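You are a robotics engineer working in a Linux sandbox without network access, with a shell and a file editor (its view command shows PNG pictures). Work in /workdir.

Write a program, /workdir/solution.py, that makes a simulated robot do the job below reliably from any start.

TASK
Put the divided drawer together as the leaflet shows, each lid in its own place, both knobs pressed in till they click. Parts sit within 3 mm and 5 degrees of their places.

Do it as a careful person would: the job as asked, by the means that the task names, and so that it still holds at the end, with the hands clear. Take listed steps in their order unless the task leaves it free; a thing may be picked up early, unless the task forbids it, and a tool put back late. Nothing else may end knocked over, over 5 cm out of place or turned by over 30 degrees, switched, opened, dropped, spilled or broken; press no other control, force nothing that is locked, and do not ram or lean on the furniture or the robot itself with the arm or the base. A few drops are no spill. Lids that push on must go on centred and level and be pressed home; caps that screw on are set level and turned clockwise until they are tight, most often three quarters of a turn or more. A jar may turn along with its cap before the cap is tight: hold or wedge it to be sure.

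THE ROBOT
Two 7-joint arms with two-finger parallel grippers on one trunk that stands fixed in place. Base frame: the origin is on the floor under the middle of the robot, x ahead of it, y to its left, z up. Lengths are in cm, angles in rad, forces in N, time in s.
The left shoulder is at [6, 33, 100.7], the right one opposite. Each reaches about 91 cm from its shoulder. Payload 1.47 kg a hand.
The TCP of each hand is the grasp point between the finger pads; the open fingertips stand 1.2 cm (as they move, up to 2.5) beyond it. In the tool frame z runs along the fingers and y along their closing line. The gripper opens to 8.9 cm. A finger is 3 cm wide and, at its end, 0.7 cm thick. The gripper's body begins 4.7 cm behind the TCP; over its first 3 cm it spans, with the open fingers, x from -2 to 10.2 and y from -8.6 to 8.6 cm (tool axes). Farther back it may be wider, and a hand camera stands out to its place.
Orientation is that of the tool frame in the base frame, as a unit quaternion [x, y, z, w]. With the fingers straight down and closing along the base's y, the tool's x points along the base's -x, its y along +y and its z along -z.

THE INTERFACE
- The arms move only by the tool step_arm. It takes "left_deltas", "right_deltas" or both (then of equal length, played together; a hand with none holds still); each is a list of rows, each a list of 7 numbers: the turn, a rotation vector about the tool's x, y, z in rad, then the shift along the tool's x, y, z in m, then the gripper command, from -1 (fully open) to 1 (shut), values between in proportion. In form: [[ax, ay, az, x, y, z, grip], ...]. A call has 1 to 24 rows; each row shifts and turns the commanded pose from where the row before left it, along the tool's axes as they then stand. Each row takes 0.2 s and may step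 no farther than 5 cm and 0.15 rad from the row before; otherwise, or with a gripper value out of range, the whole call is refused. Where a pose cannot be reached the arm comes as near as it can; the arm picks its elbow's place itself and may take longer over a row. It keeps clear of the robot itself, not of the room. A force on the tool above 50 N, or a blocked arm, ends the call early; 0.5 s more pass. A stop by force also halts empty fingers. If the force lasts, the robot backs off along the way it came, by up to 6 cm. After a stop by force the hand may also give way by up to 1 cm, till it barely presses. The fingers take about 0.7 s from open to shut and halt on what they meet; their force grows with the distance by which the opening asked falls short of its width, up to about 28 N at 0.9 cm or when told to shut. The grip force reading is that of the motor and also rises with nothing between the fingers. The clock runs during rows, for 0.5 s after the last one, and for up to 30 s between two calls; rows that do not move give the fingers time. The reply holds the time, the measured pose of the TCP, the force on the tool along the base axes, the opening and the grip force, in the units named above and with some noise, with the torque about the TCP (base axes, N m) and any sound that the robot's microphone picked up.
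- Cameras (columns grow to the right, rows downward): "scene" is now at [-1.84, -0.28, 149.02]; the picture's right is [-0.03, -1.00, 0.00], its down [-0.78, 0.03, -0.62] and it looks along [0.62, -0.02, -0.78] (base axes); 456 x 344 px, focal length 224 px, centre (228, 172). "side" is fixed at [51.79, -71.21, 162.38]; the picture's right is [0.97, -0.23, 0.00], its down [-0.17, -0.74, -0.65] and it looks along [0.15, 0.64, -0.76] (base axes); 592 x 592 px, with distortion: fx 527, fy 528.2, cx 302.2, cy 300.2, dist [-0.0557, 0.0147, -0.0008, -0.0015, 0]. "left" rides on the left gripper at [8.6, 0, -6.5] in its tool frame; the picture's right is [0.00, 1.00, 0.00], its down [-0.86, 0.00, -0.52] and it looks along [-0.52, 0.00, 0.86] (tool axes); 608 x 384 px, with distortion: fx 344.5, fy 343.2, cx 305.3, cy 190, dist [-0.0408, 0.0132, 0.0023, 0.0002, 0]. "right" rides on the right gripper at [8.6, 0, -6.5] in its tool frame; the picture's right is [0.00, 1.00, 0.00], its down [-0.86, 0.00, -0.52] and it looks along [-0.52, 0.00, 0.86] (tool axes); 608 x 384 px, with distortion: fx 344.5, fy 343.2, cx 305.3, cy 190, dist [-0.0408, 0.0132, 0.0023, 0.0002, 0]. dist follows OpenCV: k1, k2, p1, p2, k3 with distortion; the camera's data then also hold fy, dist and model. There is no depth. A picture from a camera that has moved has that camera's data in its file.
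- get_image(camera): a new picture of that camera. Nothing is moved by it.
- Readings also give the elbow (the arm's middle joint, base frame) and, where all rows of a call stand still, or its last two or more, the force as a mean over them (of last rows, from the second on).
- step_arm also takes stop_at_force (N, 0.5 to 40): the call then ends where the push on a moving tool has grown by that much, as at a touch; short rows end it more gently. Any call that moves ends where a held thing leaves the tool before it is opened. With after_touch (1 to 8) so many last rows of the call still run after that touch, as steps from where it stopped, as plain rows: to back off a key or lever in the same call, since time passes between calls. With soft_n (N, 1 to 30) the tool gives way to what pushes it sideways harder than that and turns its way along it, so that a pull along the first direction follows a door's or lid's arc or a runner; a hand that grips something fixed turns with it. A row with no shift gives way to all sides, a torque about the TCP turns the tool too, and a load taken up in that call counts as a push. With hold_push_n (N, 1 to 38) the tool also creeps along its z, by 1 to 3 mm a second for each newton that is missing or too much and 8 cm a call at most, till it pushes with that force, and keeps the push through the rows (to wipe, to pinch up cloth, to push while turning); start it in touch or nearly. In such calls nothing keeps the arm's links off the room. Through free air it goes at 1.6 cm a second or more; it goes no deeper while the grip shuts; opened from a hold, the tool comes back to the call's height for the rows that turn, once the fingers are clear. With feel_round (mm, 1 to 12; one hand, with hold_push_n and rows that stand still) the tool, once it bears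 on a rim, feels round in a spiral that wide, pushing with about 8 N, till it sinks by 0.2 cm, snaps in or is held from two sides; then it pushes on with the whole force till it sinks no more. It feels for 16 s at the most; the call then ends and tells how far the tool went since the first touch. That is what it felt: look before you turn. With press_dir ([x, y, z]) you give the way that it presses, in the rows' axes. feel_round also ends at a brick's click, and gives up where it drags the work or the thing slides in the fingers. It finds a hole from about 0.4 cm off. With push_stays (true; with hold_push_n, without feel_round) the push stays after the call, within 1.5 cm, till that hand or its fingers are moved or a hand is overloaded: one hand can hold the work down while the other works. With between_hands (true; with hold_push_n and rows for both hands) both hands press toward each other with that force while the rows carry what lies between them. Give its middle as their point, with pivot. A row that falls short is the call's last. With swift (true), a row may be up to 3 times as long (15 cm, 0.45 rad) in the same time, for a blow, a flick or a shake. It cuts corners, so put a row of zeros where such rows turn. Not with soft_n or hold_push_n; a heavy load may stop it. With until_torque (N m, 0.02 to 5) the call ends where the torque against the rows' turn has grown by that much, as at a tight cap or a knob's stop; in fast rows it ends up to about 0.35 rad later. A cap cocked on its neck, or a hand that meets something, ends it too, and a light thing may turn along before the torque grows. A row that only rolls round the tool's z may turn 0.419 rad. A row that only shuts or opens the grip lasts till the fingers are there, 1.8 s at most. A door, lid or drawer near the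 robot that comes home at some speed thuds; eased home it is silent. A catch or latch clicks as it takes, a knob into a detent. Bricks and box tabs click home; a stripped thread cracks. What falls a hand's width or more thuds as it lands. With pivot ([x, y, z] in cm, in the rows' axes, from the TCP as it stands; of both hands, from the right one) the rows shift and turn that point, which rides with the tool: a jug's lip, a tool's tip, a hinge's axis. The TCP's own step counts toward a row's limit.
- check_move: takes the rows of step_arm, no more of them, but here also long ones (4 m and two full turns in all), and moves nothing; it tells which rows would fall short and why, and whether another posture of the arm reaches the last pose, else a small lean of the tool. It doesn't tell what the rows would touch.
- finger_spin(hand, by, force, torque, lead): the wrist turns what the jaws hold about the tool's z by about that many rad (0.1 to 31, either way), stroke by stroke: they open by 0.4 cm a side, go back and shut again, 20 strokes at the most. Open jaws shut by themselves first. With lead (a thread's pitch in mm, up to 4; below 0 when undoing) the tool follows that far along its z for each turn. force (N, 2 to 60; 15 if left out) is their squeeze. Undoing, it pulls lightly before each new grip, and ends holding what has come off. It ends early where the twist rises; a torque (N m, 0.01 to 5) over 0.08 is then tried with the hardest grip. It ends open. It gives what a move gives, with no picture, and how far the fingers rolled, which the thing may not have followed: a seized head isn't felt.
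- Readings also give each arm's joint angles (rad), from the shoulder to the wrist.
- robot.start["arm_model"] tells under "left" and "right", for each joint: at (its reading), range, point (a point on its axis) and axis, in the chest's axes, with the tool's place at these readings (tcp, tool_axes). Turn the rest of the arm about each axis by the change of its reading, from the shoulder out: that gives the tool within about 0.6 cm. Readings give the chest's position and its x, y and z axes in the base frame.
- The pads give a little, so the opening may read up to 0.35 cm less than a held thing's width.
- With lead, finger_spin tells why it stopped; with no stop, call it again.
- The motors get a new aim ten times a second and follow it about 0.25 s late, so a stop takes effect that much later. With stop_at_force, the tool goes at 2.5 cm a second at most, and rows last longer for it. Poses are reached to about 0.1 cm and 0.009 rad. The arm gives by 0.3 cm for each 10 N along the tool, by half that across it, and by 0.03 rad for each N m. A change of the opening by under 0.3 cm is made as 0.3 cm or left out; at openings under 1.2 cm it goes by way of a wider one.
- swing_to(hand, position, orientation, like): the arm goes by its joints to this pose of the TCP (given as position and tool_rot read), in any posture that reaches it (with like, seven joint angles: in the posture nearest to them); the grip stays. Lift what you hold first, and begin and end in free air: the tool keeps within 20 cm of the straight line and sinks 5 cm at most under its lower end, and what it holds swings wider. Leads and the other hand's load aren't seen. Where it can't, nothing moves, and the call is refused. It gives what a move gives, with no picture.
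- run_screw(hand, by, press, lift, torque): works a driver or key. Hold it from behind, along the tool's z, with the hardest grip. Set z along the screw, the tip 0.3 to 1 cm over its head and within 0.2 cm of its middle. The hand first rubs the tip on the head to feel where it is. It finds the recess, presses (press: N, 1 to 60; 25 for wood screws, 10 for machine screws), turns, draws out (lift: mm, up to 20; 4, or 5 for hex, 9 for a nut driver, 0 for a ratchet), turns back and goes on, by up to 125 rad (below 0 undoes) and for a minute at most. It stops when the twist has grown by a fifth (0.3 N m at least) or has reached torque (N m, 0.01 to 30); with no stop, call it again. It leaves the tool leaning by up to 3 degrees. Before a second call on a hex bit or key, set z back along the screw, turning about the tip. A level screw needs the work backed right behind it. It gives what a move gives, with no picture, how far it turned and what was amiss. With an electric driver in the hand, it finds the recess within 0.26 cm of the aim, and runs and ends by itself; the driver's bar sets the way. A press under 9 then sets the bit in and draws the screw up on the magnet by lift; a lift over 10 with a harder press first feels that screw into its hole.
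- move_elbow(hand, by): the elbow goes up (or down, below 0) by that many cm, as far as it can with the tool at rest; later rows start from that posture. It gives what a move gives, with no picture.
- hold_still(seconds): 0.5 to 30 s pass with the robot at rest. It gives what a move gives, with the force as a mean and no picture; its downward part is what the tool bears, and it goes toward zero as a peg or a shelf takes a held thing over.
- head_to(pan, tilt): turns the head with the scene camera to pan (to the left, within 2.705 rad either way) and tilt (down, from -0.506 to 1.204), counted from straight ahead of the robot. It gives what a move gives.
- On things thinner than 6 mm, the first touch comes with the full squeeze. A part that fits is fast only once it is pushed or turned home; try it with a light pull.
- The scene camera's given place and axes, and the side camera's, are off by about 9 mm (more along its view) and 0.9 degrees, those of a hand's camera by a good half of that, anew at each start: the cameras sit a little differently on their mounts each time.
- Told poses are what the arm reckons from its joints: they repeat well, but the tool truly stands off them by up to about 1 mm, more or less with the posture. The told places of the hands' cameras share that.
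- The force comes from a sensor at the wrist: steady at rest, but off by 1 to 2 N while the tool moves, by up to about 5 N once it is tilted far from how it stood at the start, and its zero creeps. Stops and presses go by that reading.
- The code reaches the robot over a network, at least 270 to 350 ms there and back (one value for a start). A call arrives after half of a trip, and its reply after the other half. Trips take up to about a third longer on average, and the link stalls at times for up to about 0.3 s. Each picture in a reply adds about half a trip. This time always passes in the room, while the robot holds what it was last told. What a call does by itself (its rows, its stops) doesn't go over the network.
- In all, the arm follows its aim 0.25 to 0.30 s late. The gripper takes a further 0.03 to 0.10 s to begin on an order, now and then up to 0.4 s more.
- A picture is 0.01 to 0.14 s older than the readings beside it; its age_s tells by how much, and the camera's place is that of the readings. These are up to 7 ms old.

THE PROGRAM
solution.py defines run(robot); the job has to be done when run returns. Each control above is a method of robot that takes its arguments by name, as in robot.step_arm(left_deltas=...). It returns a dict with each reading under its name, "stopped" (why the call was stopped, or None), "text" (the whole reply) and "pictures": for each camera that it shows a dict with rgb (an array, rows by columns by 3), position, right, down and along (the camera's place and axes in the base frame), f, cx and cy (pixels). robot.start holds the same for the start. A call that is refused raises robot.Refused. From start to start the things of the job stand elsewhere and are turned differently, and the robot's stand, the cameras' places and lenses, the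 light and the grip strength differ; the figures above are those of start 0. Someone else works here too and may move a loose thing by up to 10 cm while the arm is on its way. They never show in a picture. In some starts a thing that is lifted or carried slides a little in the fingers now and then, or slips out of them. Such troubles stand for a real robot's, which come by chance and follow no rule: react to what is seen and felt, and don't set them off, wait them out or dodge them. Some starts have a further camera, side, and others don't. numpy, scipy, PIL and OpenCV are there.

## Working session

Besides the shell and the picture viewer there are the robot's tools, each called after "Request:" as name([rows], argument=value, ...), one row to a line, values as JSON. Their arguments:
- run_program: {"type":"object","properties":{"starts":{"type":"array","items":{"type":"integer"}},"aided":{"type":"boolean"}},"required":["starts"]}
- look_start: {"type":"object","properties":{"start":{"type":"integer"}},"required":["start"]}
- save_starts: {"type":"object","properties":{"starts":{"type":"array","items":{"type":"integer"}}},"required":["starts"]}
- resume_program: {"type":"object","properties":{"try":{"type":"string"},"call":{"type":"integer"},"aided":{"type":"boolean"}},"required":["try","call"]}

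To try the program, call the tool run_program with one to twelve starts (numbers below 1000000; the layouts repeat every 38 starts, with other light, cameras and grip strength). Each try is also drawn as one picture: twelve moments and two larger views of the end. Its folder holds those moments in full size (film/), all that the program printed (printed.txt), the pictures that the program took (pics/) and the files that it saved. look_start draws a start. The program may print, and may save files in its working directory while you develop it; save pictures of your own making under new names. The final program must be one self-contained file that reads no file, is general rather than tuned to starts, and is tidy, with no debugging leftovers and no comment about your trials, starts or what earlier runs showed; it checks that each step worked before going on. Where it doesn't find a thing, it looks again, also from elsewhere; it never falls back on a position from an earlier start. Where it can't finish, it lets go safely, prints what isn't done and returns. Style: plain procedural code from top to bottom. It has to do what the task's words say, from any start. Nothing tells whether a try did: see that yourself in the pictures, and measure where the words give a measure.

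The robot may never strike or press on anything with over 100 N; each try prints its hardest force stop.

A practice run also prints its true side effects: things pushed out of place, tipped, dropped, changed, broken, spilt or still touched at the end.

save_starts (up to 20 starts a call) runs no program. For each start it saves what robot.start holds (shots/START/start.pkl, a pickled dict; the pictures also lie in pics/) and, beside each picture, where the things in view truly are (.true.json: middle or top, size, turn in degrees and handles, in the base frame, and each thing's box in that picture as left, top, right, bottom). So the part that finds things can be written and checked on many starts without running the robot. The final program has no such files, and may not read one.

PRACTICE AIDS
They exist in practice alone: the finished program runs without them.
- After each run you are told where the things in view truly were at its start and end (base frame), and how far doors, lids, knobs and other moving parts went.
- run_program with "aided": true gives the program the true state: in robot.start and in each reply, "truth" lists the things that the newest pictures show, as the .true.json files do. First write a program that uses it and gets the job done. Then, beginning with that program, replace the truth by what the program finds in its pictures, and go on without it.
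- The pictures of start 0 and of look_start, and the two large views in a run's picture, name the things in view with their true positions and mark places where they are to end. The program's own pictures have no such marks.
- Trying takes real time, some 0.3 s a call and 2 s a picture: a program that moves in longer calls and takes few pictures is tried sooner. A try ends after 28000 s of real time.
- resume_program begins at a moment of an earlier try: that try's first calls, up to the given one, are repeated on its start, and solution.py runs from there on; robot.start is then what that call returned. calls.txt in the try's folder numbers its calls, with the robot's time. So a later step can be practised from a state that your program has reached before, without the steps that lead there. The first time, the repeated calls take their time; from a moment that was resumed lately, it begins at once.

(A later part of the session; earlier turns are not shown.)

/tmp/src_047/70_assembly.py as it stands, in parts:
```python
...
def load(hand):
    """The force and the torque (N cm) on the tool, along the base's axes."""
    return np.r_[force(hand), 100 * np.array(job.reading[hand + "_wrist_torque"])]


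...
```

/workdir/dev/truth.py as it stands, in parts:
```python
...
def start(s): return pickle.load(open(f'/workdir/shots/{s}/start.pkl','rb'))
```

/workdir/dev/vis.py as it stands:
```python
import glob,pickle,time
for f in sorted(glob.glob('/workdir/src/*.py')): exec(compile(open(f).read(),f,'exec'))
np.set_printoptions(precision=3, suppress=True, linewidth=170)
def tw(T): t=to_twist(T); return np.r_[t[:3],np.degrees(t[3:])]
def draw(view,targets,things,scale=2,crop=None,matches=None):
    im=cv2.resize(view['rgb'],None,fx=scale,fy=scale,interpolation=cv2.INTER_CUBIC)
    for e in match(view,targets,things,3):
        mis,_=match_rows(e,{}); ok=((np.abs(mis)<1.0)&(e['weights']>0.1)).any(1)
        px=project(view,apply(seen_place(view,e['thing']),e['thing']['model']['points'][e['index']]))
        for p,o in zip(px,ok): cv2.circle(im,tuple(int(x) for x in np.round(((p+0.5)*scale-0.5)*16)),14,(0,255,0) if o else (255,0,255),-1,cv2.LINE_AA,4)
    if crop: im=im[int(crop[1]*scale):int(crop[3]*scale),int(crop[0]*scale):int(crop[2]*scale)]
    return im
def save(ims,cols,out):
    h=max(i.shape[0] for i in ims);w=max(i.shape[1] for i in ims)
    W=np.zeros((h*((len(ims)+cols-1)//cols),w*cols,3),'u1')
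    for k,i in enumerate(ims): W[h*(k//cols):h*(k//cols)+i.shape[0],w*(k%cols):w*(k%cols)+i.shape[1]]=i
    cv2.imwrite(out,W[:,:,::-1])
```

```bash
cd /workdir; cat src/40_arms.py; cat src/90_run.py
```

```text
# ---------------------------------------------------------------- the arms

HANDS = ("left", "right")
SHOULDERS = dict(left=np.array([6, 33, 100.7]), right=np.array([6, -33, 100.7]))
PARKING = np.array([32, 43, 106])
POSTURE = [0.5, 0.1, -0.3, 1.7, 0, 1, 0]
STRAIGHT_ELBOW = 0.4
DOWN = turn(x=180)
OPEN = 8.86
CAMERA_LEAN = 31.15
TABLE = 74.0

job = types.SimpleNamespace()


class Setback(Exception):
    """A step went wrong; it may be tried again after a new look."""


def tool(hand):
    return pose(Rotation.from_quat(job.reading[hand + "_tool_rot"]).as_matrix(), job.reading[hand + "_position"])


def tools():
    return {hand: tool(hand) for hand in HANDS}


def opening(hand):
    return job.reading[hand + "_gripper_width"]


def force(hand):
    return np.array(job.reading.get(hand + "_mean force", job.reading[hand + "_ft_force"]))


def place(thing):
    return place_of(thing, tools())


def pointing(yaw=0.0, tilt=0.0):
    """The fingers point down, the camera stands toward `yaw`, and the tips swing toward it by `tilt`."""
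    return turn(z=yaw) @ turn(y=-tilt) @ DOWN


def bearing(hand, point):
    offset = np.asarray(point) - SHOULDERS[hand]
    return np.degrees(np.arctan2(offset[1], offset[0]))


def facing(T):
    """The yaw of a tool pose, as `pointing` counts it."""
    return heading(T @ turn(z=90)) + 90


def roll(hand, T):
    """About how far the last joint stands from the middle of its range, in degrees."""
    return wrap(facing(T) - bearing(hand, apply(T, [0, 0, -24.7])))


def reach_left(hand, T):
    """How much farther the arm could go at this pose of the tool, with its elbow bent and the other arm parked."""
    wrist = inverse(T)[:3] @ np.r_[SHOULDERS[hand], 1] - [0, 0, -24.7]
    span = np.hypot(np.hypot(wrist[0], wrist[1]) - 7.6, wrist[2])
    apart = np.hypot(T[0, 3] - PARKING[0], T[1, 3] + np.sign(SHOULDERS[hand][1]) * PARKING[1])
    return min(64.3 - span, span - 14, (150 - abs(roll(hand, T))) / 3, apart - 19)


def gripper_at(width):
    key = round(2 * width) / 2
    if key not in job.grippers:
        job.grippers[key] = gripper_model(key)
    return job.grippers[key]


def gap(model, T, things):
    """About the least distance between a model at T and the things; below 0 they overlap."""
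    least = 5.0
    for thing in things:
        other, relative = thing["model"], inverse(T) @ place(thing)
        for a, b, M in ((model, other, relative), (other, model, inverse(relative))):
            points = apply(M, np.r_[b["corners"], b["points"][::2]])
            points = points[((points > a["low"] - least) & (points < a["high"] + least)).all(1)]
            if len(points):
                least = min(least, -depth_inside(a["faces"], points).max())
    return least


def room(T, width, but=()):
    """The gap between the gripper at T and the table or what stands on it."""
    model = gripper_at(width)
    standing = [thing for thing in job.things.values() if not chain(thing)[1] and all(thing is not b for b in but)]
    return min(gap(model, T, standing), apply(T, model["corners"])[:, 2].min() - TABLE)


def line(start, end, pace):
    count = int(np.ceil(max(distance(start, end) / pace, angle_between(start, end) / min(7.0, 6 * pace), 1e-6)))
    return [between(start, end, (k + 1) / count) for k in range(count)]


def play(hand, poses, rest=0, **options):
    """Leads the tool from where it is through the poses. Tells why it was stopped, if it was."""
    poses = [tool(hand)] + list(poses)
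    twists = [to_twist(inverse(a) @ b) for a, b in zip(poses, poses[1:])] + [np.zeros(6)] * rest
    rows = [[*map(float, twist[3:]), *map(float, twist[:3] / 100), job.grips[hand]] for twist in twists]
    for first in range(0, len(rows), 24):
        job.reading = job.robot.step_arm(**{hand + "_deltas": rows[first:first + 24]}, **options)
        if job.reading["stopped"]:
            if held_by(hand) and "left the tool" in job.reading["stopped"]:
                held_by(hand)["ready"] = False
            return job.reading["stopped"]
    return None


def move(hand, *targets, pace=3.5, rest=0, **options):
    """Straight lines through the targets, `pace` cm a row."""
    starts = (tool(hand),) + targets
    return play(hand, [T for a, b in zip(starts, targets) for T in line(a, b, pace)], rest, **options)


def go(hand, *targets, **options):
    """A move through free air, which must arrive."""
    for _ in range(3):
        stopped = move(hand, *targets, **options)
        if stopped and (held_by(hand) or "left the tool" not in stopped):
            raise Setback(f"the {hand} arm was stopped: {stopped}")
        targets = targets if stopped else targets[-1:]
        if distance(tool(hand), targets[-1]) < 0.5 and angle_between(tool(hand), targets[-1]) < 1.5:
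            return
    raise Setback(f"the {hand} arm does not get there")


def set_opening(hand, width):
    job.grips[hand] = float(np.clip(1 - 2 * width / OPEN, -1, 1))
    play(hand, [], rest=1)


def held_by(hand):
    return next((thing for thing in job.things.values() if thing["parent"] == hand), None)


def free_hands():
    return [hand for hand in HANDS if not held_by(hand)]


def lowest(hand, T):
    """The height of the lowest point of the gripper and what it holds, with the tool at T."""
    corners, thing = gripper_at(opening(hand))["corners"], held_by(hand)
    if thing:
        corners = np.r_[corners, apply(thing["T"], thing["model"]["corners"])]
    return apply(T, corners)[:, 2].min()


def slack(hand, T):
    """How far a held board could still slide down in the fingers, with the tool at T."""
    thing = held_by(hand)
    if not thing or not is_board(thing):
        return 0.0
    top = apply(T @ thing["T"], thing["model"]["corners"])[:, 2].max()
    return np.clip(top - apply(T, gripper_at(opening(hand))["corners"])[:, 2].min(), 0, 3.3)


def lifted(hand, T, height):
    """T raised until all hangs at least `height` over the table, and drawn in if the arm needs that.

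    A board is kept so high that it clears the drawer however far it slides.
    """
    if held_by(hand):
        height = max(height, WALL_TOP + 0.5 + slack(hand, T))
    T = shift(z=max(0, TABLE + height - lowest(hand, T))) @ T
    inward = (SHOULDERS[hand] - T[:3, 3]) * [1, 1, 0]
    for _ in range(12):
        if reach_left(hand, T) > 0.5 or np.linalg.norm(inward) < 45:
            break
        T = shift(*(inward / np.linalg.norm(inward))) @ T
    return T


def clear_of_leaflet(hand, poses):
    if "leaflet" not in job.things:
        return True
    leaflet, thing = [job.things["leaflet"]], held_by(hand)
    return all(gap(gripper_at(opening(hand)), T, leaflet) > 1
               and (not thing or gap(thing["model"], T @ thing["T"], leaflet) > 1)
               for a, b in zip(poses, poses[1:]) for T in line(a, b, 3.0))


def travel(hand, target, height=10.0, rest=2):
    """Goes up, over everything on the table, and down to the target; the other arm makes way.

    A held part is kept away from the table's near edge.
    """
    other = HANDS[hand == "left"]
    if job.busy == other:
        park(other)
    job.busy = hand
    start, end = lifted(hand, tool(hand), height), lifted(hand, target, height)
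    middle = between(start, end, 0.5)
    halfway = (roll(hand, start) + roll(hand, end)) / 2
    if abs(halfway - roll(hand, middle)) > 60:
        middle = pose(pointing(bearing(hand, middle[:3, 3]) + halfway)[:3, :3], middle[:3, 3])
    if held_by(hand) and distance(start, end) > 12:
        middle[0, 3] = max(start[0, 3], end[0, 3])
    middle = lifted(hand, middle, height)
    for back in (0, 6, 12, 20):
        way = [start, shift(x=-back) @ middle, end]
        if clear_of_leaflet(hand, way):
            break
    way = [T for T in way if distance(T, tool(hand)) > 0.3 or angle_between(T, tool(hand)) > 2]
    if distance(end, target) < 1.5:
        return go(hand, *way, target, rest=rest)
    if way:
        go(hand, *way)
    go(hand, target, pace=1.2, rest=rest, stop_at_force=10)


def parking(hand):
    return shift(*(PARKING * [1, np.sign(SHOULDERS[hand][1]), 1])) @ pointing()


def park(hand):
    """Takes the arm out of the other one's way. A held part is kept over the table."""
    job.busy, bent = hand, job.reading[hand + "_joint angles"][3] > STRAIGHT_ELBOW
    if held_by(hand) and bent:
        x, y, _ = job.things[hand + " rack"]["T"][:3, 3]
        travel(hand, lifted(hand, shift(x - 9, y + SHOULDERS[hand][1] / 4, TABLE) @ pointing(), 12), 12, rest=0)
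    else:
        if bent:
            travel(hand, parking(hand), rest=0)
        unwind(hand)
    job.busy = None


def unwind(hand):
    """From any posture to the parking place, with the elbow up and the last joint in the middle of its range."""
    T = parking(hand)
    if tool(hand)[2, 3] < T[2, 3] - 1:
        move(hand, shift(z=T[2, 3] - tool(hand)[2, 3]) @ tool(hand))
    for _ in range(2):
        try:
            job.reading = job.robot.swing_to(hand=hand, position=T[:3, 3].tolist(), like=POSTURE,
                                             orientation=Rotation.from_matrix(T[:3, :3]).as_quat().tolist())
            return
        except job.robot.Refused:
            move(hand, pose(tool(hand)[:3, :3], T[:3, 3]))
    side = np.sign(job.reading[hand + "_joint angles"][6] * SHOULDERS[hand][1])
    go(hand, pose(pointing(90 * side)[:3, :3], T[:3, 3]), T)


# ---------------------------------------------------------------- looking

def look(hand):
    """A picture from the hand's camera, made ready for fitting.

    The camera's pose is told more finely than the tool's, so the tool's is worked out from it.
    """
    picture = job.robot.get_image(camera=hand)["pictures"][hand]
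    fingers = body("fingers", gripper_at(opening(hand))["fingers"], np.eye(4), hand)
    view = make_view(picture, job.mounts[hand], tools(), hand, [fingers])
    job.offsets[hand].append(to_twist(inverse(tool(hand) @ CAMERA_MOUNT) @ view["told"]))
    view["hands"][hand] = view["told"] @ inverse(CAMERA_MOUNT @ from_twist(np.mean(job.offsets[hand], 0)))
    return view


def viewpoint(hand, target, away, yaw=0.0, lean=0.0):
    """A tool pose whose camera looks down at the target from `away` cm, leaning toward the arm if need be.

    With `lean` above 0 the camera looks toward its own side, below 0 toward the fingers' side.
    """
    axis = apply(turn(z=bearing(hand, target)), [0, -1, 0])
    for extra in (0, 8, -8, 16, -16, 24, -24, 32, 40, 48):
        T = turn(*(extra * axis)) @ pointing(yaw, CAMERA_LEAN + lean)
        camera = T @ CAMERA_MOUNT
        T = shift(*(np.asarray(target) - away * camera[:3, 2] - camera[:3, 3])) @ T
        if reach_left(hand, T) > 1 and room(T, opening(hand)) > 2:
            return T
    return None


def look_at(hand, target, away, yaw=0.0, lean=0.0):
    """A list of one view, or an empty list if the camera cannot get there."""
    T = viewpoint(hand, target, away, yaw, lean)
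    if T is None:
        return []
    travel(hand, T)
    return [look(hand)]


def refine(views, targets, free, reaches=(6, 3, 2)):
    """Fits the free bodies; each view may be off by as much as the arm's readings are."""
    errors = [(view["error"], [0.02] * 3 + [0.04] * 3) for view in views[:-1]]
    fit(views, targets, list(job.things.values()), list(free) + errors, reaches)


# ---------------------------------------------------------------- the job

def begin(robot):
    job.__dict__.clear()
    job.robot, job.reading, job.busy = robot, robot.start, None
    job.grips = {hand: -1.0 for hand in HANDS}
    job.mounts = {hand: dict(body("mount", None, np.eye(4)), rest=np.eye(4)) for hand in HANDS}
    job.offsets = {hand: [] for hand in HANDS}
    job.models, job.grippers, job.things = make_models(), {}, {}


def back_off():
    """Lifts the hands slowly out of what they were doing, sees if they still hold their parts, and parks them."""
    for hand in sorted(HANDS, key=lambda hand: hand != job.busy):
        if hand != job.busy and distance(tool(hand), parking(hand)) < 3:
            continue
        thing, start = held_by(hand), tool(hand)
        nudge(hand, [0, 0, max(0, TABLE + 12 - lowest(hand, start))], pace=0.5, rest=3, stop_at_force=20)
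        if thing and opening(hand) < 0.3:
            thing["T"], thing["parent"], thing["missing"] = start @ thing["T"], None, True
        park(hand)
        if not held_by(hand):
            set_opening(hand, OPEN)


def recover():
    """Takes up what has fallen and finds the drawer anew. Its sides are checked too, until the back holds them."""
    back_off()
    for thing in job.things.values():
        if thing["parent"] is None:
            find_part(thing)
    if "home" not in job.things.get("bottom", {}):
        return
    if len(drawer_parts()) == 1:
        return lay_bottom()
    find_drawer()
    for name in SIDES:
        if is_placed(job.things[name]) and not is_placed(job.things["back"]):
            inspect(nearer_hand(place(job.things[name])[:3, 3]), job.things[name], ["bottom"])


def insist(step, *arguments):
    """Does a step; after a setback, backs off, finds the drawer anew and tries again."""
    for attempt in range(8):
        try:
            if attempt:
                recover()
            return step(*arguments)
        except Setback as setback:
            note("SETBACK", setback)
            trouble = setback
    raise trouble


def give_up(trouble):
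    """Tells what is not done, puts down what the hands hold and parks them."""
    names = [name for step in steps() for name in step[0]] + list(KNOBS)
    done = [name for name, part in job.things.items() if is_placed(part) and (name not in KNOBS or "clicked" in part)]
    print(f"Not finished: {trouble}. Not in place:", ", ".join(name for name in names if name not in done) or "nothing")
    try:
        back_off()
        clear_hands()
        back_off()
    except (Setback, job.robot.Refused) as setback:
        print(f"The hands could not be cleared: {setback}.")


def survey():
    """Finds the racks, the leaflet and the loose parts, and calibrates the hands' cameras."""
    for hand in HANDS:
        insist(unwind, hand)
    for hand in HANDS:
        insist(find_rack, hand)
    insist(find_leaflet)
    for hand in HANDS:
        insist(calibrate, hand)
    insist(measure_leaflet)
    insist(find_loose_parts)
    checkpoint("survey")


def add_boards_and_lids():
    """Does the first open step till none is left; a side that is knocked off the bottom opens its step again."""
    checkpoint("bottom")
    for _ in range(20):
        if not open_steps():
            return
        insist(put_next)
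        checkpoint(f"s{len(drawer_parts()) - 2}")
    raise Setback("the sides do not stay on the bottom")


def add_knobs():
    face = MIDDLE - INNER_DEPTH / 2 - FRONT_WALL
    homes = [shift(face - KNOB_COLLAR, y, HOLE_HEIGHT) for y in (PITCH, -PITCH)]
    insist(push_drawer_back, 6)
    for _ in KNOBS:
        knob = insist(put_in, KNOBS, homes, ["front"])
        insist(press_knob, knob)
        knob["clicked"] = True
        checkpoint(f"s{len(drawer_parts()) - 2}")


def run(robot):
    begin(robot)
    try:
        survey()
        insist(lay_bottom)
        add_boards_and_lids()
        add_knobs()
        insist(back_off)
        print("The drawer is put together.")
    except (Setback, robot.Refused) as trouble:
        give_up(trouble)
```

```bash
cd /workdir; for n in 468 472 475; do echo == $n; grep -E "DROPP|FOUND|SETBACK|STAND|DRAW|HAND|PUT DOWN|SLID|SHOVED" runs/047_start$n/log.txt | cut -c1-230; cat runs/047_start$n/printed.txt | tail -5; done
```

```text
== 468
[225] DROPPED front [ 46.978  42.729  84.815   0.206   0.091 -19.339]
[226] SETBACK the left arm was stopped: the held thing left the tool
[237] FOUND front [  46.939   49.04    77.186 -109.672    4.966   -3.419] from [ 46.978  42.739  84.805   0.206   0.091 -19.339]
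[237] STAND UP front left 7.0 [  3.094  -1.947   3.5   -90.     -0.     -0.   ]
[248] HAND OVER left [  36.32     1.728   92.525  -21.697   52.382 -126.462] [  3.03   -1.914   3.5   -90.     -0.044   0.044] [ -3.094  -0.      7.      0.    180.      0.   ] 9.386 16.398
[263] PUT DOWN front right [ 28.093 -22.491  74.      0.      0.     90.   ]
[272] SETBACK the right arm does not get there
[276] SETBACK the right arm does not get there
[280] SETBACK the right arm does not get there
[284] SETBACK the right arm does not get there
[288] SETBACK the right arm does not get there
[292] SETBACK the right arm does not get there
[296] SETBACK the right arm does not get there
Not finished: the right arm does not get there. Not in place: front, long divider 1, long divider 2, short divider 1, short divider 2, short divider 3, short divider 4, maple lid, walnut lid, cherry lid, left knob, right knob
The hands could not be cleared: the right arm does not get there.
== 472
[531] SLID short divider 3 [ 0.075  0.007 -0.31  -0.001  0.081  0.051]
[590] DROPPED short divider 4 [ 74.873 -14.694  84.301   0.054   0.09    0.469]
[591] SETBACK the right arm was stopped: the held thing left the tool
[601] FOUND short divider 4 [ 74.85  -21.963  76.43  -91.866   0.553  -0.036] from [ 74.873 -14.704  84.311   0.054   0.09    0.469]
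[601] STAND UP short divider 4 right 4.0 [ -1.638  -1.389   2.    -90.     -0.     -0.   ]
[612] HAND OVER right [ 57.55   -1.084  93.586 -44.737   5.89  -14.219] [ -1.563  -1.436   2.    -90.     -0.085   0.085] [  3.743   0.      3.967 180.      0.      0.   ] 21.725 8.063
[626] PUT DOWN short divider 4 left [61.968 46.054 74.     0.     0.    90.   ]
[638] FOUND short divider 4 [62.098 45.944 74.092 -0.521  0.037 90.228] from [62.069 46.013 74.    -0.     0.    90.164]
[716] DROPPED maple lid [ 78.419 -12.117  82.582  -0.076  -0.101  73.279]
[717] SETBACK the right arm was stopped: the held thing left the tool
[731] FOUND maple lid [90.856 -1.335 76.398 45.163 47.794 84.227] from [ 78.449 -12.127  82.612  -0.076  -0.101  73.279]
[731] SETBACK the maple lid lies where it cannot be gripped
[735] SETBACK the maple lid lies where it cannot be gripped
[735] SETBACK the maple lid lies where it cannot be gripped
[735] SETBACK the maple lid lies where it cannot be gripped
[735] SETBACK the maple lid lies where it cannot be gripped
[735] SETBACK the maple lid lies where it cannot be gripped
[735] SETBACK the maple lid lies where it cannot be gripped
Not finished: the maple lid lies where it cannot be gripped. Not in place: maple lid, walnut lid, cherry lid, left knob, right knob
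== 475
[273] DROPPED front [ 71.973  39.077  84.807  -0.441   0.279 -13.213]
[274] SETBACK the left arm was stopped: the held thing left the tool
[285] FOUND front [72.743 41.921 74.641  0.054 -0.142 -0.568] from [ 71.973  39.087  84.797  -0.441   0.279 -13.213]
[353] DROPPED long divider 1 [ 65.533  22.482  84.819  -0.168  -0.074 -65.092]
[354] SETBACK the left arm was stopped: the held thing left the tool
[365] FOUND long divider 1 [ 69.707  24.829  75.964  86.182 -14.488 -26.776] from [ 65.543  22.482  84.799  -0.168  -0.074 -65.092]
[365] STAND UP long divider 1 left 4.0 [-10.281   1.389   2.     90.      0.      0.   ]
[376] HAND OVER left [63.601 -5.309 93.586 44.737  5.89  14.219] [-10.238   1.449   2.     90.     -0.065  -0.065] [  0.      0.      3.967 180.      0.      0.   ] 20.114 6.937
[390] PUT DOWN long divider 1 right [ 66.523 -43.931  74.      0.      0.      0.   ]
[392] SETBACK the right arm was stopped: stopped in row 6 (right hand): the held thing left the tool; the commanded pose is now the measured one
[402] FOUND long divider 1 [ 66.456 -43.996  74.002  -0.26   -0.052   0.051] from [ 66.433 -43.998  78.123  -0.115   0.071  -0.115]
[508] DROPPED short divider 1 [ 74.994 -25.839  77.008   1.806   0.013   0.472]
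[509] SETBACK the short divider 1 does not come free
[513] PUT DOWN short divider 1 right [ 65.023 -19.931  74.      0.      0.     90.   ]
[527] FOUND short divider 1 [ 65.056 -19.7    74.049  -0.143   0.166  90.273] from [ 65.045 -19.887  74.     -0.      0.     90.237]
[604] SLID short divider 2 [-0.009 -0.011 -1.352 -0.026 -0.231  0.07 ]
[666] DROPPED short divider 3 [68.417 -2.464 84.885  0.115 -0.084 -1.375]
[667] SETBACK the right arm was stopped: the held thing left the tool
[677] FOUND short divider 3 [ 68.115  -5.765  80.878 -90.727 -10.371  -7.001] from [68.417 -2.474 84.875  0.115 -0.084 -1.375]
[677] STAND UP short divider 3 right 4.0 [ -3.275  -1.389   2.    -90.     -0.     -0.   ]
[684] SETBACK the fingers met something at the short divider 3
[695] FOUND short divider 3 [ 68.163  -5.733  80.878 -90.912 -10.349  -6.92 ] from [ 68.105  -5.721  80.813 -90.005 -10.446  -6.843]
[695] STAND UP short divider 3 right 4.0 [ -3.275  -1.389   2.    -90.     -0.     -0.   ]
[702] SETBACK the fingers met something at the short divider 3
[713] FOUND short divider 3 [ 68.211  -5.725  80.865 -90.825 -10.498  -7.036] from [ 68.129  -5.744  80.839 -90.124 -10.433  -6.821]
[713] STAND UP short divider 3 right 4.0 [ -1.638  -1.389   2.    -90.     -0.     -0.   ]
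[723] HAND OVER right [ 57.613  -1.086  93.586 -44.737   5.89  -14.219] [ -1.581  -1.377   2.    -90.      0.049  -0.049] [  3.743   0.      3.967 180.      0.      0.   ] 21.722 8.003
[737] PUT DOWN short divider 3 left [62.023 31.069 74.     0.     0.    90.   ]
[749] FOUND short divider 3 [62.144 31.14  74.141 -0.478  0.447 90.203] from [62.165 31.146 74.     0.     0.    90.163]
[828] DROPPED short divider 4 [68.403 -7.803 84.654  0.117  0.362 -0.687]
[829] SETBACK the right arm was stopped: the held thing left the tool
[839] FOUND short divider 4 [69.545 -9.98  73.939  0.049 -1.002 -0.803] from [68.403 -7.803 84.644  0.117  0.362 -0.687]
[843] SETBACK the short divider 4 cannot be set aside
[847] SETBACK the short divider 4 lies where it cannot be gripped
[847] SETBACK the short divider 4 lies where it cannot be gripped
[847] SETBACK the short divider 4 lies where it cannot be gripped
[847] SETBACK the short divider 4 lies where it cannot be gripped
[847] SETBACK the short divider 4 lies where it cannot be gripped
[847] SETBACK the short divider 4 lies where it cannot be gripped
Not finished: the short divider 4 lies where it cannot be gripped. Not in place: short divider 4, maple lid, walnut lid, cherry lid, left knob, right knob
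```

```bash
cd /workdir; ls runs/047_start468 runs/047_start468/film; tail -40 runs/047_start468/log.txt | cut -c1-260; tail -30 runs/047_start468/calls.txt | cut -c1-200
```

```text
runs/047_start468:
calls.txt
ck_bottom.pkl
ck_s0.pkl
ck_s1.pkl
ck_s2.pkl
ck_survey.pkl
film
film.png
joints.txt
log.txt
pics
printed.txt
solution.py
view005.pkl
view007.pkl
view011.pkl
view013.pkl
view019.pkl
view021.pkl
view023.pkl
view025.pkl
view027.pkl
view029.pkl
view033.pkl
view035.pkl
view037.pkl
view039.pkl
view041.pkl
view043.pkl
view047.pkl
view051.pkl
view053.pkl
view055.pkl
view059.pkl
view061.pkl
view069.pkl
view077.pkl
view084.pkl
view092.pkl
view100.pkl
view107.pkl
view115.pkl
view120.pkl
view126.pkl
view129.pkl
view131.pkl
view133.pkl
view140.pkl
view145.pkl
view151.pkl
view154.pkl
view156.pkl
view158.pkl
view165.pkl
view170.pkl
view176.pkl
view179.pkl
view181.pkl
view183.pkl
view185.pkl
view212.pkl
view217.pkl
view223.pkl
view232.pkl
view234.pkl
view237.pkl
view241.pkl
view247.pkl
view251.pkl
view253.pkl

runs/047_start468/film:
00_0s.png
01_33s.png
02_64s.png
03_92s.png
04_118s.png
05_148s.png
06_210s.png
07_269s.png
08_341s.png
09_426s.png
10_589s.png
11_679s.png
[241] take front left [-0.    -0.038 -0.016  0.076  0.021 -0.051] 1.0 1.0 168
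[246] gripped 7.0 27.9 [-0.96 -0.57 -0.27]
[247]   first 1.0 [ 0.001 -0.011 -0.001  0.001 -0.108 -0.04 ]
[248] HAND OVER left [  36.32     1.728   92.525  -21.697   52.382 -126.462] [  3.03   -1.914   3.5   -90.     -0.044   0.044] [ -3.094  -0.      7.      0.    180.      0.   ] 9.386 16.398
[253]   seen [-0.025  0.093 -0.022  1.915 -0.091 -0.152] 0.902
[258] gripped 1.8 28.0 [-0.51 -1.02  1.09]
[263] PUT DOWN front right [ 28.093 -22.491  74.      0.      0.     90.   ]
[266] STOP step_arm stopped in row 20 (right hand): the force on the tool changed by as much as was asked; the commanded pose now lies on the row's line, as far along as 
[266]   down front [ 0.057  0.002  0.087  0.243 -0.138  0.   ] [ -0.8   0.1   0.2 -14.   -4.   -6. ]
[270] SOUND right hand out of reach, approached as far as the arm can: row 15 (row 15: the arm would meet the robot's body; short by 0.4 cm and 0.052 rad)
[271] SOUND right hand out of reach, approached as far as the arm can: row 1 (row 1: the arm would meet the robot's body; short by 0.7 cm and 0.07 rad)
[272] SOUND right hand out of reach, approached as far as the arm can: row 1 (row 1: the arm would meet the robot's body; short by 0.7 cm and 0.087 rad)
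[272] SETBACK the right arm does not get there
[274] SOUND right hand out of reach, approached as far as the arm can: row 1 (row 1: the arm would meet the robot's body; short by 2.9 cm and 0.087 rad)
[275] SOUND right hand out of reach, approached as far as the arm can: row 1 (row 1: the arm would meet the robot's body; short by 3.3 cm and 0.105 rad)
[276] SOUND right hand out of reach, approached as far as the arm can: row 1 (row 1: the arm would meet the robot's body; short by 3.3 cm and 0.105 rad)
[276] SETBACK the right arm does not get there
[278] SOUND right hand out of reach, approached as far as the arm can: row 1 (row 1: the arm would meet the robot's body; short by 2.9 cm and 0.087 rad)
[279] SOUND right hand out of reach, approached as far as the arm can: row 1 (row 1: the arm would meet the robot's body; short by 3.3 cm and 0.105 rad)
[280] SOUND right hand out of reach, approached as far as the arm can: row 1 (row 1: the arm would meet the robot's body; short by 3.3 cm and 0.105 rad)
[280] SETBACK the right arm does not get there
[282] SOUND right hand out of reach, approached as far as the arm can: row 1 (row 1: the arm would meet the robot's body; short by 2.9 cm and 0.087 rad)
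[283] SOUND right hand out of reach, approached as far as the arm can: row 1 (row 1: the arm would meet the robot's body; short by 3.3 cm and 0.105 rad)
[284] SOUND right hand out of reach, approached as far as the arm can: row 1 (row 1: the arm would meet the robot's body; short by 3.3 cm and 0.105 rad)
[284] SETBACK the right arm does not get there
[286] SOUND right hand out of reach, approached as far as the arm can: row 1 (row 1: the arm would meet the robot's body; short by 2.9 cm and 0.087 rad)
[287] SOUND right hand out of reach, approached as far as the arm can: row 1 (row 1: the arm would meet the robot's body; short by 3.3 cm and 0.105 rad)
[288] SOUND right hand out of reach, approached as far as the arm can: row 1 (row 1: the arm would meet the robot's body; short by 3.3 cm and 0.105 rad)
[288] SETBACK the right arm does not get there
[290] SOUND right hand out of reach, approached as far as the arm can: row 1 (row 1: the arm would meet the robot's body; short by 2.9 cm and 0.087 rad)
[291] SOUND right hand out of reach, approached as far as the arm can: row 1 (row 1: the arm would meet the robot's body; short by 3.3 cm and 0.105 rad)
[292] SOUND right hand out of reach, approached as far as the arm can: row 1 (row 1: the arm would meet the robot's body; short by 3.3 cm and 0.105 rad)
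[292] SETBACK the right arm does not get there
[294] SOUND right hand out of reach, approached as far as the arm can: row 1 (row 1: the arm would meet the robot's body; short by 2.9 cm and 0.087 rad)
[295] SOUND right hand out of reach, approached as far as the arm can: row 1 (row 1: the arm would meet the robot's body; short by 3.3 cm and 0.105 rad)
[296] SOUND right hand out of reach, approached as far as the arm can: row 1 (row 1: the arm would meet the robot's body; short by 3.3 cm and 0.105 rad)
[296] SETBACK the right arm does not get there
[298] SOUND right hand out of reach, approached as far as the arm can: row 1 (row 1: the arm would meet the robot's body; short by 2.9 cm and 0.087 rad)
[299] SOUND right hand out of reach, approached as far as the arm can: row 1 (row 1: the arm would meet the robot's body; short by 3.3 cm and 0.105 rad)
[300] SOUND right hand out of reach, approached as far as the arm can: row 1 (row 1: the arm would meet the robot's body; short by 3.3 cm and 0.105 rad)
271 643.3 s step_arm
272 644.4 s step_arm
273 646.1 s step_arm
274 647.2 s step_arm
275 648.3 s step_arm
276 649.4 s step_arm
277 651.0 s step_arm
278 652.1 s step_arm
279 653.3 s step_arm
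280 654.4 s step_arm
281 656.1 s step_arm
282 657.2 s step_arm
283 658.2 s step_arm
284 659.3 s step_arm
285 661.0 s step_arm
286 662.1 s step_arm
287 663.2 s step_arm
288 664.2 s step_arm
289 665.9 s step_arm
290 667.0 s step_arm
291 668.1 s step_arm
292 669.2 s step_arm
293 670.9 s step_arm
294 671.9 s step_arm
295 673.0 s step_arm
296 674.1 s step_arm
297 675.8 s step_arm
298 676.9 s step_arm
299 678.0 s step_arm
300 679.1 s step_arm
```

```bash
cd /workdir; cat dev/hook.py; cat dev/off.py; cat dev/t20.py; cat dev/r8.py; cat dev/r13.py
```

```text
# ---- development hooks (not part of the final program)
import pickle, time, os
np.set_printoptions(precision=3, suppress=True, linewidth=200)
def tw(T):
    t = to_twist(T); return np.r_[t[:3], np.degrees(t[3:])]
DEV = dict(calls=0, t0=time.process_time())
def note(*a):
    print(f"[{DEV['calls']}]", *[round(float(x), 3) if isinstance(x, (float, np.floating)) else np.array(x) if isinstance(x, list) else x for x in a], file=DEV.get('out') or open('log.txt', 'a'))
class Counting:
    def __init__(s, r): s._r = r; s.start = r.start; s.Refused = r.Refused
    def __getattr__(s, n):
        f = getattr(s._r, n)
        def g(**k):
            DEV['calls'] += 1
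            r = f(**k)
            if r.get('stopped'): note('STOP', n, r['stopped'][:150])
            t = r.get('text', '')
            for h in HANDS:
                if (h + '_deltas' in k or k.get('hand') == h) and h + '_elbow' in r:
                    print(DEV['calls'], n, h, np.round(r[h + '_position']), np.round(r[h + '_joint angles'], 2), np.round(r[h + '_elbow']), file=open('joints.txt', 'a'))
            for l in t.split('\n'):
                if 'out of reach' in l or 'sound' in l.lower() or 'click' in l.lower() or 'thud' in l.lower() or 'heard' in l.lower(): note('SOUND', l[:200])
            return r
        return g
def things_state():
    return {n: (t['T'].copy(), t['parent']['name'] if isinstance(t['parent'], dict) else t['parent']) for n, t in job.things.items()}
_look = look
def dump_view(v):
    pickle.dump(dict(hand=v['hand'], told=v['told'], hands=v['hands'], mount=v['mount']['T'], error=v['error']['T'], opening=v['opening'], things=things_state()), open(f"view{v['n']:03d}.pkl", 'wb'))
def look(hand):
    v = _look(hand); v['n'] = DEV['calls']; v['opening'] = opening(hand)
    dump_view(v)
    return v
_refine = refine
def refine(views, *a, **k):
    r = _refine(views, *a, **k)
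    for v in views:
        if 'n' in v: dump_view(v)
    return r
def checkpoint(name):
    d = {k: v for k, v in job.__dict__.items() if k not in ('robot', 'reading', 'models', 'grippers')}
    pickle.dump((DEV['calls'], d), open(f'ck_{name}.pkl', 'wb')); note('CHECKPOINT', name, 'cpu', time.process_time() - DEV['t0'], 'robot time', job.reading['time_s'])
def restore(robot, path):
    begin(robot)
    n, d = pickle.load(open(path, 'rb')); job.__dict__.update(d); DEV['calls'] = n
    for t in job.things.values():
        if 'rack' not in t['name']: t['model'] = model_for(t['name'])
def show(*names):
    for n, t in job.things.items():
        if not names or n in names: note('   ', n, tw(place(t)), round(t.get('support', -1), 2))

_begin = begin
def begin(robot):
    _begin(robot if isinstance(robot, Counting) or not hasattr(robot, 'step_arm') else Counting(robot))
import sys,glob,json,pickle,time
from PIL import Image
exec(open('/workdir/dev/vis.py').read())
exec(open('/workdir/dev/hook.py').read().replace("pickle.dump(dict(hand","(dict(hand"))
DEV['out']=sys.stdout
class R_: start={}; Refused=Exception
begin(R_())
def rundir(run): return glob.glob(f'/workdir/runs/{run}*')[0]
def views_in(run): return sorted(int(f.split('view')[-1][:-4]) for f in glob.glob(rundir(run)+'/view*.pkl'))
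def set_hands(hands,op=None):
    r=dict(job.reading)
    for h,T in hands.items():
        r[h+'_position']=T[:3,3]; r[h+'_tool_rot']=Rotation.from_matrix(T[:3,:3]).as_quat(); r[h+'_gripper_width']=8.88
    if op: r[op[0]+'_gripper_width']=op[1]
    job.reading=r
def load_view(run,n,state=False):
    d=pickle.load(open(rundir(run)+f'/view{n:03d}.pkl','rb')); h=d['hand']
    f=[g[:-5] for g in sorted(glob.glob(rundir(run)+f'/pics/*_{h}.json')) if np.abs(np.array(json.load(open(g))['position'])-d['told'][:3,3]).max()<1e-3]
    f=f[min(len(f)-1,sum(1 for m in views_in(run) if m<n and len(f)>1 and np.abs(pickle.load(open(rundir(run)+f'/view{m:03d}.pkl','rb'))['told'][:3,3]-d['told'][:3,3]).max()<1e-3))]
    pic=json.load(open(f+'.json')); pic['rgb']=np.array(Image.open(f+'.png').convert('RGB'))
    set_hands(d['hands'],(h,d['opening']))
    if state:
        job.things={}; job.mounts[h]['T']=d['mount']
        for name,(T,p) in d['things'].items():
            m=None
            if 'rack' in name:
                half,slots=RACKS[name.split()[0]]; m=rack_model([(y,thickness(model_for(k))) for k,y,_ in slots],half)
            add(name,T,p,m)
        for t in job.things.values():
            if t['parent'] and t['parent'] not in HANDS: t['parent']=job.things[t['parent']]
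    v=make_view(pic,job.mounts[h],d['hands'],h,[body('fingers',gripper_at(d['opening'])['fingers'],np.eye(4),h)])
    v['hands']=d['hands']
    if state and 'error' in d: v['error']['T']=d['error']
    return v
def overlay(run,ns,cols=2,scale=1.2,out='/workdir/v/a.png'):
    ims=[]
    for n in ns:
        v=load_view(run,n,True); T=list(job.things.values()); im=draw(v,T,T,scale); cv2.putText(im,str(n),(4,16),0,.6,(255,255,0),2); ims.append(im)
    save(ims,cols,out)
def load_ck(run,ck):
    n,d=pickle.load(open(rundir(run)+f'/ck_{ck}.pkl','rb')); job.__dict__.update(d)
    for t in job.things.values():
        if 'rack' not in t['name']: t['model']=model_for(t['name'])
    job.reading=dict(job.reading,time_s=500.0); set_hands({h:parking(h) for h in HANDS}); job.busy=None
def raw_view(run,n,op=8.88):
    f=glob.glob(rundir(run)+f'/pics/{n:03d}_*.json')[0][:-5]; h=f.split('_')[-1]
    pic=json.load(open(f+'.json')); pic['rgb']=np.array(Image.open(f+'.png').convert('RGB'))
    hands={k:parking(k) for k in HANDS}
    v=make_view(pic,job.mounts[h],hands,h,[body('fingers',gripper_at(op)['fingers'],np.eye(4),h)])
    hands[h]=v['told']@inverse(CAMERA_MOUNT)
    return v
exec(open('/workdir/dev/off.py').read())
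def what(B):
    t0=time.time(); p=plan_rescue(B,place(B))
    if p: print('rescue',p[0],tw(p[1]),tw(place(B)@p[1]))
    for _ in range(3):
        try: stroke,(hand,contact,poses)=plan_draw_out(B)
        except Setback as e: print(e); break
        p=plan_rescue(B,poses[-1]); print(stroke.__name__,hand,tw(poses[0]@contact),(poses[-1]-poses[0])[:3,3],'then',p[0],tw(p[1]),round(time.time()-t0))
load_ck('044_start455','s1')
B=job.things['back']; B['T'],B['parent'],B['fallen']=pickle.load(open('/tmp/b455.pkl','rb')),None,True
what(B)
load_ck('044_start456','s6')
print([p['name'] for p in drawer_parts()])
v=raw_view('043_start456',528); job.things['bottom']['T']=shift(63.7,9.4,74)@turn(z=2.5); refine([v],drawer_parts(),drawer_play(),(9,6,4,3,2)); print(drawer_support())
B=job.things['short divider 2']; B['T'],B['parent'],B['missing']=shift(70,-2,84),None,True
c=spot_fallen([raw_view('043_start456',n) for n in (522,524,526)],B,4); B['T']=level(c['T'],74); print(tw(c['T']),gap(B['model'],B['T'],others(B)))
print(plan_grasp(B,[place(B)],3)); what(B)
# practice of drops: the fingers are opened in mid-carry
DROPS = {}
_begin8 = begin
def begin(robot):
    _begin8(robot)
    rnd = np.random.default_rng(int(abs(sum(robot.start['left_position'] + robot.start['right_position'])) * 100))
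    names = ['left side', 'right side', 'back', 'front', 'long divider 1', 'long divider 2'] + [f'short divider {k}' for k in (1, 2, 3, 4)] + list(LID_COLOURS)
    DROPS.update({n: int(rnd.integers(6, 22)) for n in names if rnd.random() < DROP_SHARE})
    note('DROPS', str(DROPS))
DROP_SHARE = 0.33
_play = play
def play(hand, poses, rest=0, **options):
    thing, poses = held_by(hand), list(poses)
    if thing and thing['name'] in DROPS and poses:
        k = DROPS[thing['name']]
        if k >= len(poses):
            DROPS[thing['name']] -= len(poses)
        else:
            del DROPS[thing['name']]
            ps = [tool(hand)] + poses[:k + 2]
            tws = [to_twist(inverse(a) @ b) for a, b in zip(ps, ps[1:])]
            wide = float(1 - 2 * (opening(hand) + 0.7) / OPEN)
            rows = [[*map(float, t[3:]), *map(float, t[:3] / 100), 1.0 if i < k else wide] for i, t in enumerate(tws)][-24:]
            job.reading = job.robot.step_arm(**{hand + "_deltas": (rows + [[0.0] * 6 + [wide]] * 2)[-24:]})
            note('DROPPED', thing['name'], tw(place(thing)))
            _play(hand, [], rest=3)
            return 'the held thing left the tool'
    return _play(hand, poses, rest, **options)
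CASES = {'040_start420': ('s9', 883, 'maple lid', 'right', 1890.6), '040_start428': ('s9', 646, 'maple lid', 'right', 1316.0)}
def run(robot):
    key = min(CASES, key=lambda k: abs(CASES[k][4] - robot.start['time_s']))
    folder, (ck, n, name, hand, _) = '/workdir/runs/' + key, CASES[key]
    restore(Counting(robot), f'{folder}/ck_{ck}.pkl')
    d = pickle.load(open(f'{folder}/view{n:03d}.pkl', 'rb')); DEV['calls'] = n
    for k, (T, p) in d['things'].items():
        job.things[k]['T'] = T; job.things[k]['parent'] = job.things[p] if p else None
    job.things[name]['missing'] = True; job.busy = hand
    once = [1]
    def step():
        if once: once.pop(); raise Setback('resumed')
        put_next()
    try:
        insist(step)
    except Setback as e:
        note('GAVE UP', e)
```

```bash
cd /workdir; tail -62 runs/047_start468/joints.txt | head -36; grep -h -c "would meet" runs/04[0-7]_*/log.txt | paste -sd' '; grep -l "would meet" runs/*/log.txt
```

```text
233 step_arm left [ 48.  47. 102.] [-0.88 -0.25  0.6   2.15 -0.07  1.09  1.08] [  6.  29. 130.]
235 step_arm left [ 49.  39. 102.] [-0.39 -0.2   0.14  2.13  0.27  1.17 -1.46] [  6.  32. 130.]
236 step_arm left [ 49.  39. 102.] [-0.39 -0.2   0.14  2.13  0.27  1.17 -1.46] [  6.  32. 130.]
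238 step_arm left [ 49.  39. 102.] [-0.39 -0.2   0.14  2.13  0.27  1.17 -1.46] [  6.  32. 130.]
239 step_arm left [50. 53. 87.] [-0.52  0.32 -0.02  1.91  0.31  1.14 -0.79] [ 18.  40. 127.]
240 step_arm left [50. 53. 83.] [-0.52  0.38 -0.01  1.95  0.33  1.04 -0.83] [ 20.  41. 126.]
242 step_arm left [50. 53. 83.] [-0.52  0.38 -0.01  1.95  0.33  1.04 -0.83] [ 20.  41. 126.]
243 step_arm left [50. 54. 81.] [-0.53  0.42 -0.02  1.94  0.33  1.01 -0.84] [ 20.  42. 125.]
244 step_arm left [50. 53. 78.] [-0.56  0.48  0.03  1.97  0.34  0.93 -0.85] [ 21.  42. 124.]
245 step_arm left [50. 53. 78.] [-0.56  0.48  0.03  1.97  0.34  0.93 -0.85] [ 21.  42. 124.]
246 step_arm left [50. 53. 78.] [-0.56  0.48  0.03  1.97  0.34  0.93 -0.85] [ 21.  42. 124.]
248 step_arm left [50. 53. 80.] [-0.56  0.43  0.03  1.97  0.33  0.98 -0.84] [ 20.  42. 125.]
249 step_arm left [35. -1. 96.] [ 0.55 -0.37  0.52  2.76  0.83 -0.06 -2.08] [ -1.  34. 130.]
250 step_arm left [35. -1. 96.] [ 0.55 -0.37  0.52  2.76  0.83 -0.06 -2.08] [ -1.  34. 130.]
252 step_arm right [ 46.  -3. 102.] [ 0.18  0.28  0.17  1.66  0.65  1.59 -0.55] [ 19. -30. 128.]
254 step_arm right [ 46.  -3. 102.] [ 0.18  0.28  0.17  1.66  0.65  1.59 -0.55] [ 19. -30. 128.]
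255 step_arm right [ 44.  -1. 100.] [ 0.22  0.25  0.19  1.75  0.64  1.5  -0.54] [ 18. -29. 128.]
256 step_arm right [42.  0. 97.] [ 0.25  0.24  0.21  1.84  0.66  1.41 -0.55] [ 17. -29. 128.]
257 step_arm right [42.  0. 97.] [ 0.24  0.24  0.21  1.84  0.67  1.41 -0.56] [ 17. -29. 128.]
258 step_arm right [42.  0. 97.] [ 0.24  0.24  0.21  1.84  0.67  1.41 -0.56] [ 17. -29. 128.]
259 step_arm left [35. -1. 96.] [ 0.55 -0.37  0.52  2.76  0.82 -0.06 -2.08] [ -1.  34. 130.]
260 step_arm left [ 33.   1. 100.] [ 0.47 -0.68  0.57  2.82  0.83  0.2  -2.04] [ -9.  37. 126.]
261 step_arm left [ 33.   1. 100.] [ 0.47 -0.68  0.57  2.82  0.83  0.2  -2.04] [ -9.  37. 126.]
262 step_arm left [ 32.  43. 106.] [-0.82 -0.74  0.31  2.36  0.21  1.49 -0.6 ] [ -4.  20. 126.]
263 swing_to left [ 32.  43. 106.] [-0.26 -0.69 -0.07  2.37 -0.05  1.46 -0.31] [ -8.  30. 127.]
264 step_arm right [ 28. -26.  91.] [-0.11 -0.91  0.41  2.86  0.35  1.17  1.58] [-14. -29. 122.]
265 step_arm right [ 28. -26.  85.] [-0.09 -0.78  0.49  2.98  0.43  0.93  1.58] [-11. -29. 125.]
266 step_arm right [ 28. -26.  81.] [-0.09 -0.61  0.54  3.03  0.48  0.72  1.57] [ -7. -29. 127.]
267 step_arm right [ 28. -26.  81.] [-0.08 -0.62  0.54  3.04  0.48  0.72  1.57] [ -7. -29. 127.]
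268 step_arm right [ 28. -26.  86.] [-0.09 -0.81  0.47  2.97  0.42  0.97  1.58] [-12. -29. 124.]
269 step_arm right [ 28. -26.  86.] [-0.09 -0.81  0.47  2.97  0.42  0.97  1.58] [-12. -29. 124.]
270 step_arm right [ 20. -25.  99.] [ 1.22 -2.02  0.31  3.1  -0.3   1.66  0.99] [ -5. -59.  92.]
271 step_arm right [ 20. -25.  99.] [ 1.22 -2.03  0.31  3.1  -0.3   1.67  0.98] [ -5. -59.  92.]
272 step_arm right [ 20. -25.  99.] [ 1.22 -2.03  0.31  3.1  -0.3   1.67  0.98] [ -5. -59.  92.]
273 step_arm right [ 20. -25.  99.] [ 1.22 -2.03  0.31  3.1  -0.3   1.67  0.98] [ -5. -59.  92.]
274 step_arm right [ 20. -25.  99.] [ 1.22 -2.03  0.31  3.1  -0.3   1.67  0.98] [ -5. -59.  92.]
0 0 0 0 0 0 0 5 0 0 0 0 0 0 0 0 0 0 24 0 0 0 0 0 0 0 0 0 0
runs/017_start20/log.txt
runs/020_start20/log.txt
runs/040_start430/log.txt
runs/047_start468/log.txt
```

View /workdir/runs/047_start468/film/11_679s.png

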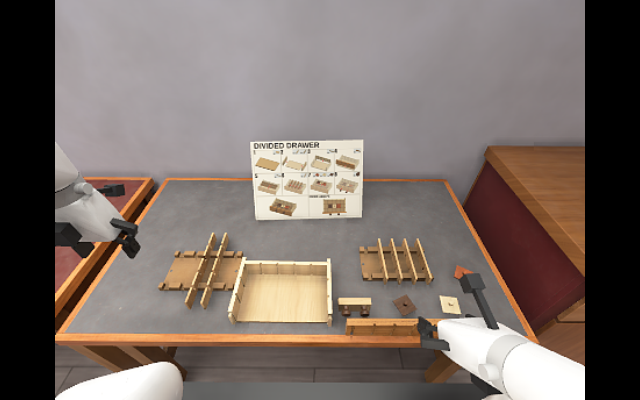

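```bash
cd /workdir; grep -B4 -A3 "would meet" runs/040_start430/log.txt | cut -c1-200; cat > dev/t21.py <<'EOF'
import glob,re,numpy as np
rows=[]
for f in glob.glob('/workdir/runs/04[0-7]*/joints.txt')+glob.glob('/workdir/runs/03[5-9]*/joints.txt'):
    for l in open(f):
        m=re.findall(r'\[([^\]]*)\]',l)
        if len(m)==3:
            p=np.array(m[0].split(),float); q=np.array(m[1].split(),float)
            rows.append((q[3],f.split('/')[-2],l.strip()))
rows.sort(reverse=True)
seen={}
for r in rows:
    if seen.get(r[1],0)<1: print(r[1],r[2]); seen[r[1]]=1
    if len(seen)>14: break
EOF
python3 dev/t21.py; python3 - <<'EOF'
import pickle
d=pickle.load(open('/workdir/shots/0/start.pkl','rb')) if __import__('os').path.exists('/workdir/shots/0/start.pkl') else None
if d: print([ (j['range']) for j in d['arm_model']['right']['joints']] if 'joints' in d['arm_model']['right'] else d['arm_model']['right'])
EOF
```

```text
[745] take cherry lid right [-0.036  0.16  -0.206 -0.617  2.03  -0.267] 0.983 0.988 117
[750] gripped 1.27 24.0 [-0.16  0.38  0.67]
[751]   first 0.883 [-0.034 -0.014  0.068  0.312  0.006  0.157]
[752] PUT DOWN cherry lid right [34.06  31.412 74.     0.     0.    90.   ]
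[754] SOUND right hand out of reach, approached as far as the arm can: row 1 (row 1: the arm would meet the other arm; short by 1.0 cm and 0.0 rad)
[755] SOUND right hand out of reach, approached as far as the arm can: row 1 (row 1: the arm would meet the other arm; short by 1.0 cm and 0.0 rad)
[756] SOUND right hand out of reach, approached as far as the arm can: row 1 (row 1: the arm would meet the other arm; short by 1.0 cm and 0.0 rad)
[756] SETBACK the right arm does not get there
[757] SOUND right hand out of reach, approached as far as the arm can: row 1 (row 1: the arm would meet the other arm; short by 0.4 cm and 0.0 rad)
[758] SOUND right hand out of reach, approached as far as the arm can: row 1 (row 1: the arm would meet the other arm; short by 1.9 cm and 0.0 rad)
[759] STOP step_arm stopped in row 19 (right hand): the held thing left the tool; the commanded pose is now the measured one
[759] SOUND heard: thud
[759] SETBACK the right arm was stopped: stopped in row 19 (right hand): the held thing left the tool; the commanded pose is now the measured one
047_start468 300 step_arm right [ 20. -25.  99.] [ 1.22 -2.03  0.31  3.1  -0.3   1.67  0.98] [ -5. -59.  92.]
042_start428 683 step_arm left [41. 28. 97.] [ 0.03 -0.92  0.22  3.09  0.25  0.22 -0.04] [-14.  33. 123.]
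040_start430 185 step_arm left [ 38.  35. 101.] [-0.12 -1.22  0.07  3.08  0.2   0.54 -0.17] [-20.  30. 116.]
047_start476 324 step_arm left [ 38.  32. 101.] [-0.06 -1.22  0.14  3.07  0.22  0.54 -0.13] [-20.  31. 116.]
047_start473 104 step_arm left [ 38.  33. 101.] [-0.07 -1.17  0.13  3.06  0.21  0.5  -0.12] [-19.  31. 117.]
041_start420 970 step_arm left [43. 32. 97.] [ 0.01 -0.8   0.04  3.04  0.04  0.15 -0.  ] [-11.  33. 125.]
047_start471 120 step_arm right [ 43. -32.  97.] [-0.02 -0.76  0.13  3.03  0.21  0.12 -0.11] [-10. -32. 125.]
047_start469 379 step_arm right [ 39. -24. 101.] [-0.01 -1.1   0.46  2.99  0.52  0.49 -0.13] [-18. -30. 118.]
047_start467 878 step_arm right [ 41. -31.  98.] [-0.05 -0.91  0.17  2.97  0.21  0.46 -0.09] [-14. -31. 123.]
047_start477 972 step_arm right [ 40. -28.  98.] [-0.02 -0.9   0.22  2.96  0.24  0.46 -0.07] [-14. -31. 123.]
040_start420 157 step_arm left [ 43.  30. 100.] [-0.05 -0.86  0.19  2.95  0.25  0.3  -0.12] [-13.  31. 124.]
040_start428 245 step_arm left [ 42.  23. 100.] [ 0.04 -0.87  0.36  2.93  0.31  0.31 -0.  ] [-13.  32. 123.]
045_start455 222 step_arm right [ 46. -25. 101.] [-0.01 -0.7   0.28  2.86  0.24  0.22 -0.03] [ -9. -31. 126.]
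047_start474 132 step_arm right [ 45. -17. 101.] [ 0.01 -0.67  0.49  2.8   0.29  0.24  0.09] [ -8. -31. 127.]
040_start431 672 step_arm left [ 48.  36. 101.] [ 0.12 -0.61 -0.25  2.8  -0.36  0.2   0.22] [ -6.  36. 128.]
{'at': [1.58162, -0.6805, -0.90164, 2.0848, -0.51627, 1.52769, -2.31169], 'range': [[-3.05433, 3.05433], [-2.02458, 2.05949], [-3.05433, 3.05433], [-0.05236, 3.15905], [-3.05433, 3.05433], [-1.65806, 3.10669], [-3.05433, 3.05433]], 'point': [[6.0, -33.0, 0.0], [6.0, -33.0, 0.0], [6.2, -51.43, 22.77], [10.29, -48.86, 24.82], [36.42, -26.0, 30.11], [36.42, -26.0, 30.11], [41.56, -20.39, 20.41]], 'axis': [[0.0, 0.0, 1.0], [-0.9999, -0.0108, 0.0], [0.0068, -0.6291, 0.7773], [-0.6269, 0.6029, 0.4934], [0.675, 0.7366, -0.0423], [-0.7372, 0.6756, 0.0003], [0.0003, 0.0007, -1.0]], 'slides': [False, False, False, False, False, False, False], 'tcp': [41.57, -20.38, 5.43], 'tool_axes': [[-1.0, 0.0009, -0.0003], [0.0009, 1.0, 0.0007], [0.0003, 0.0007, -1.0]]}
```

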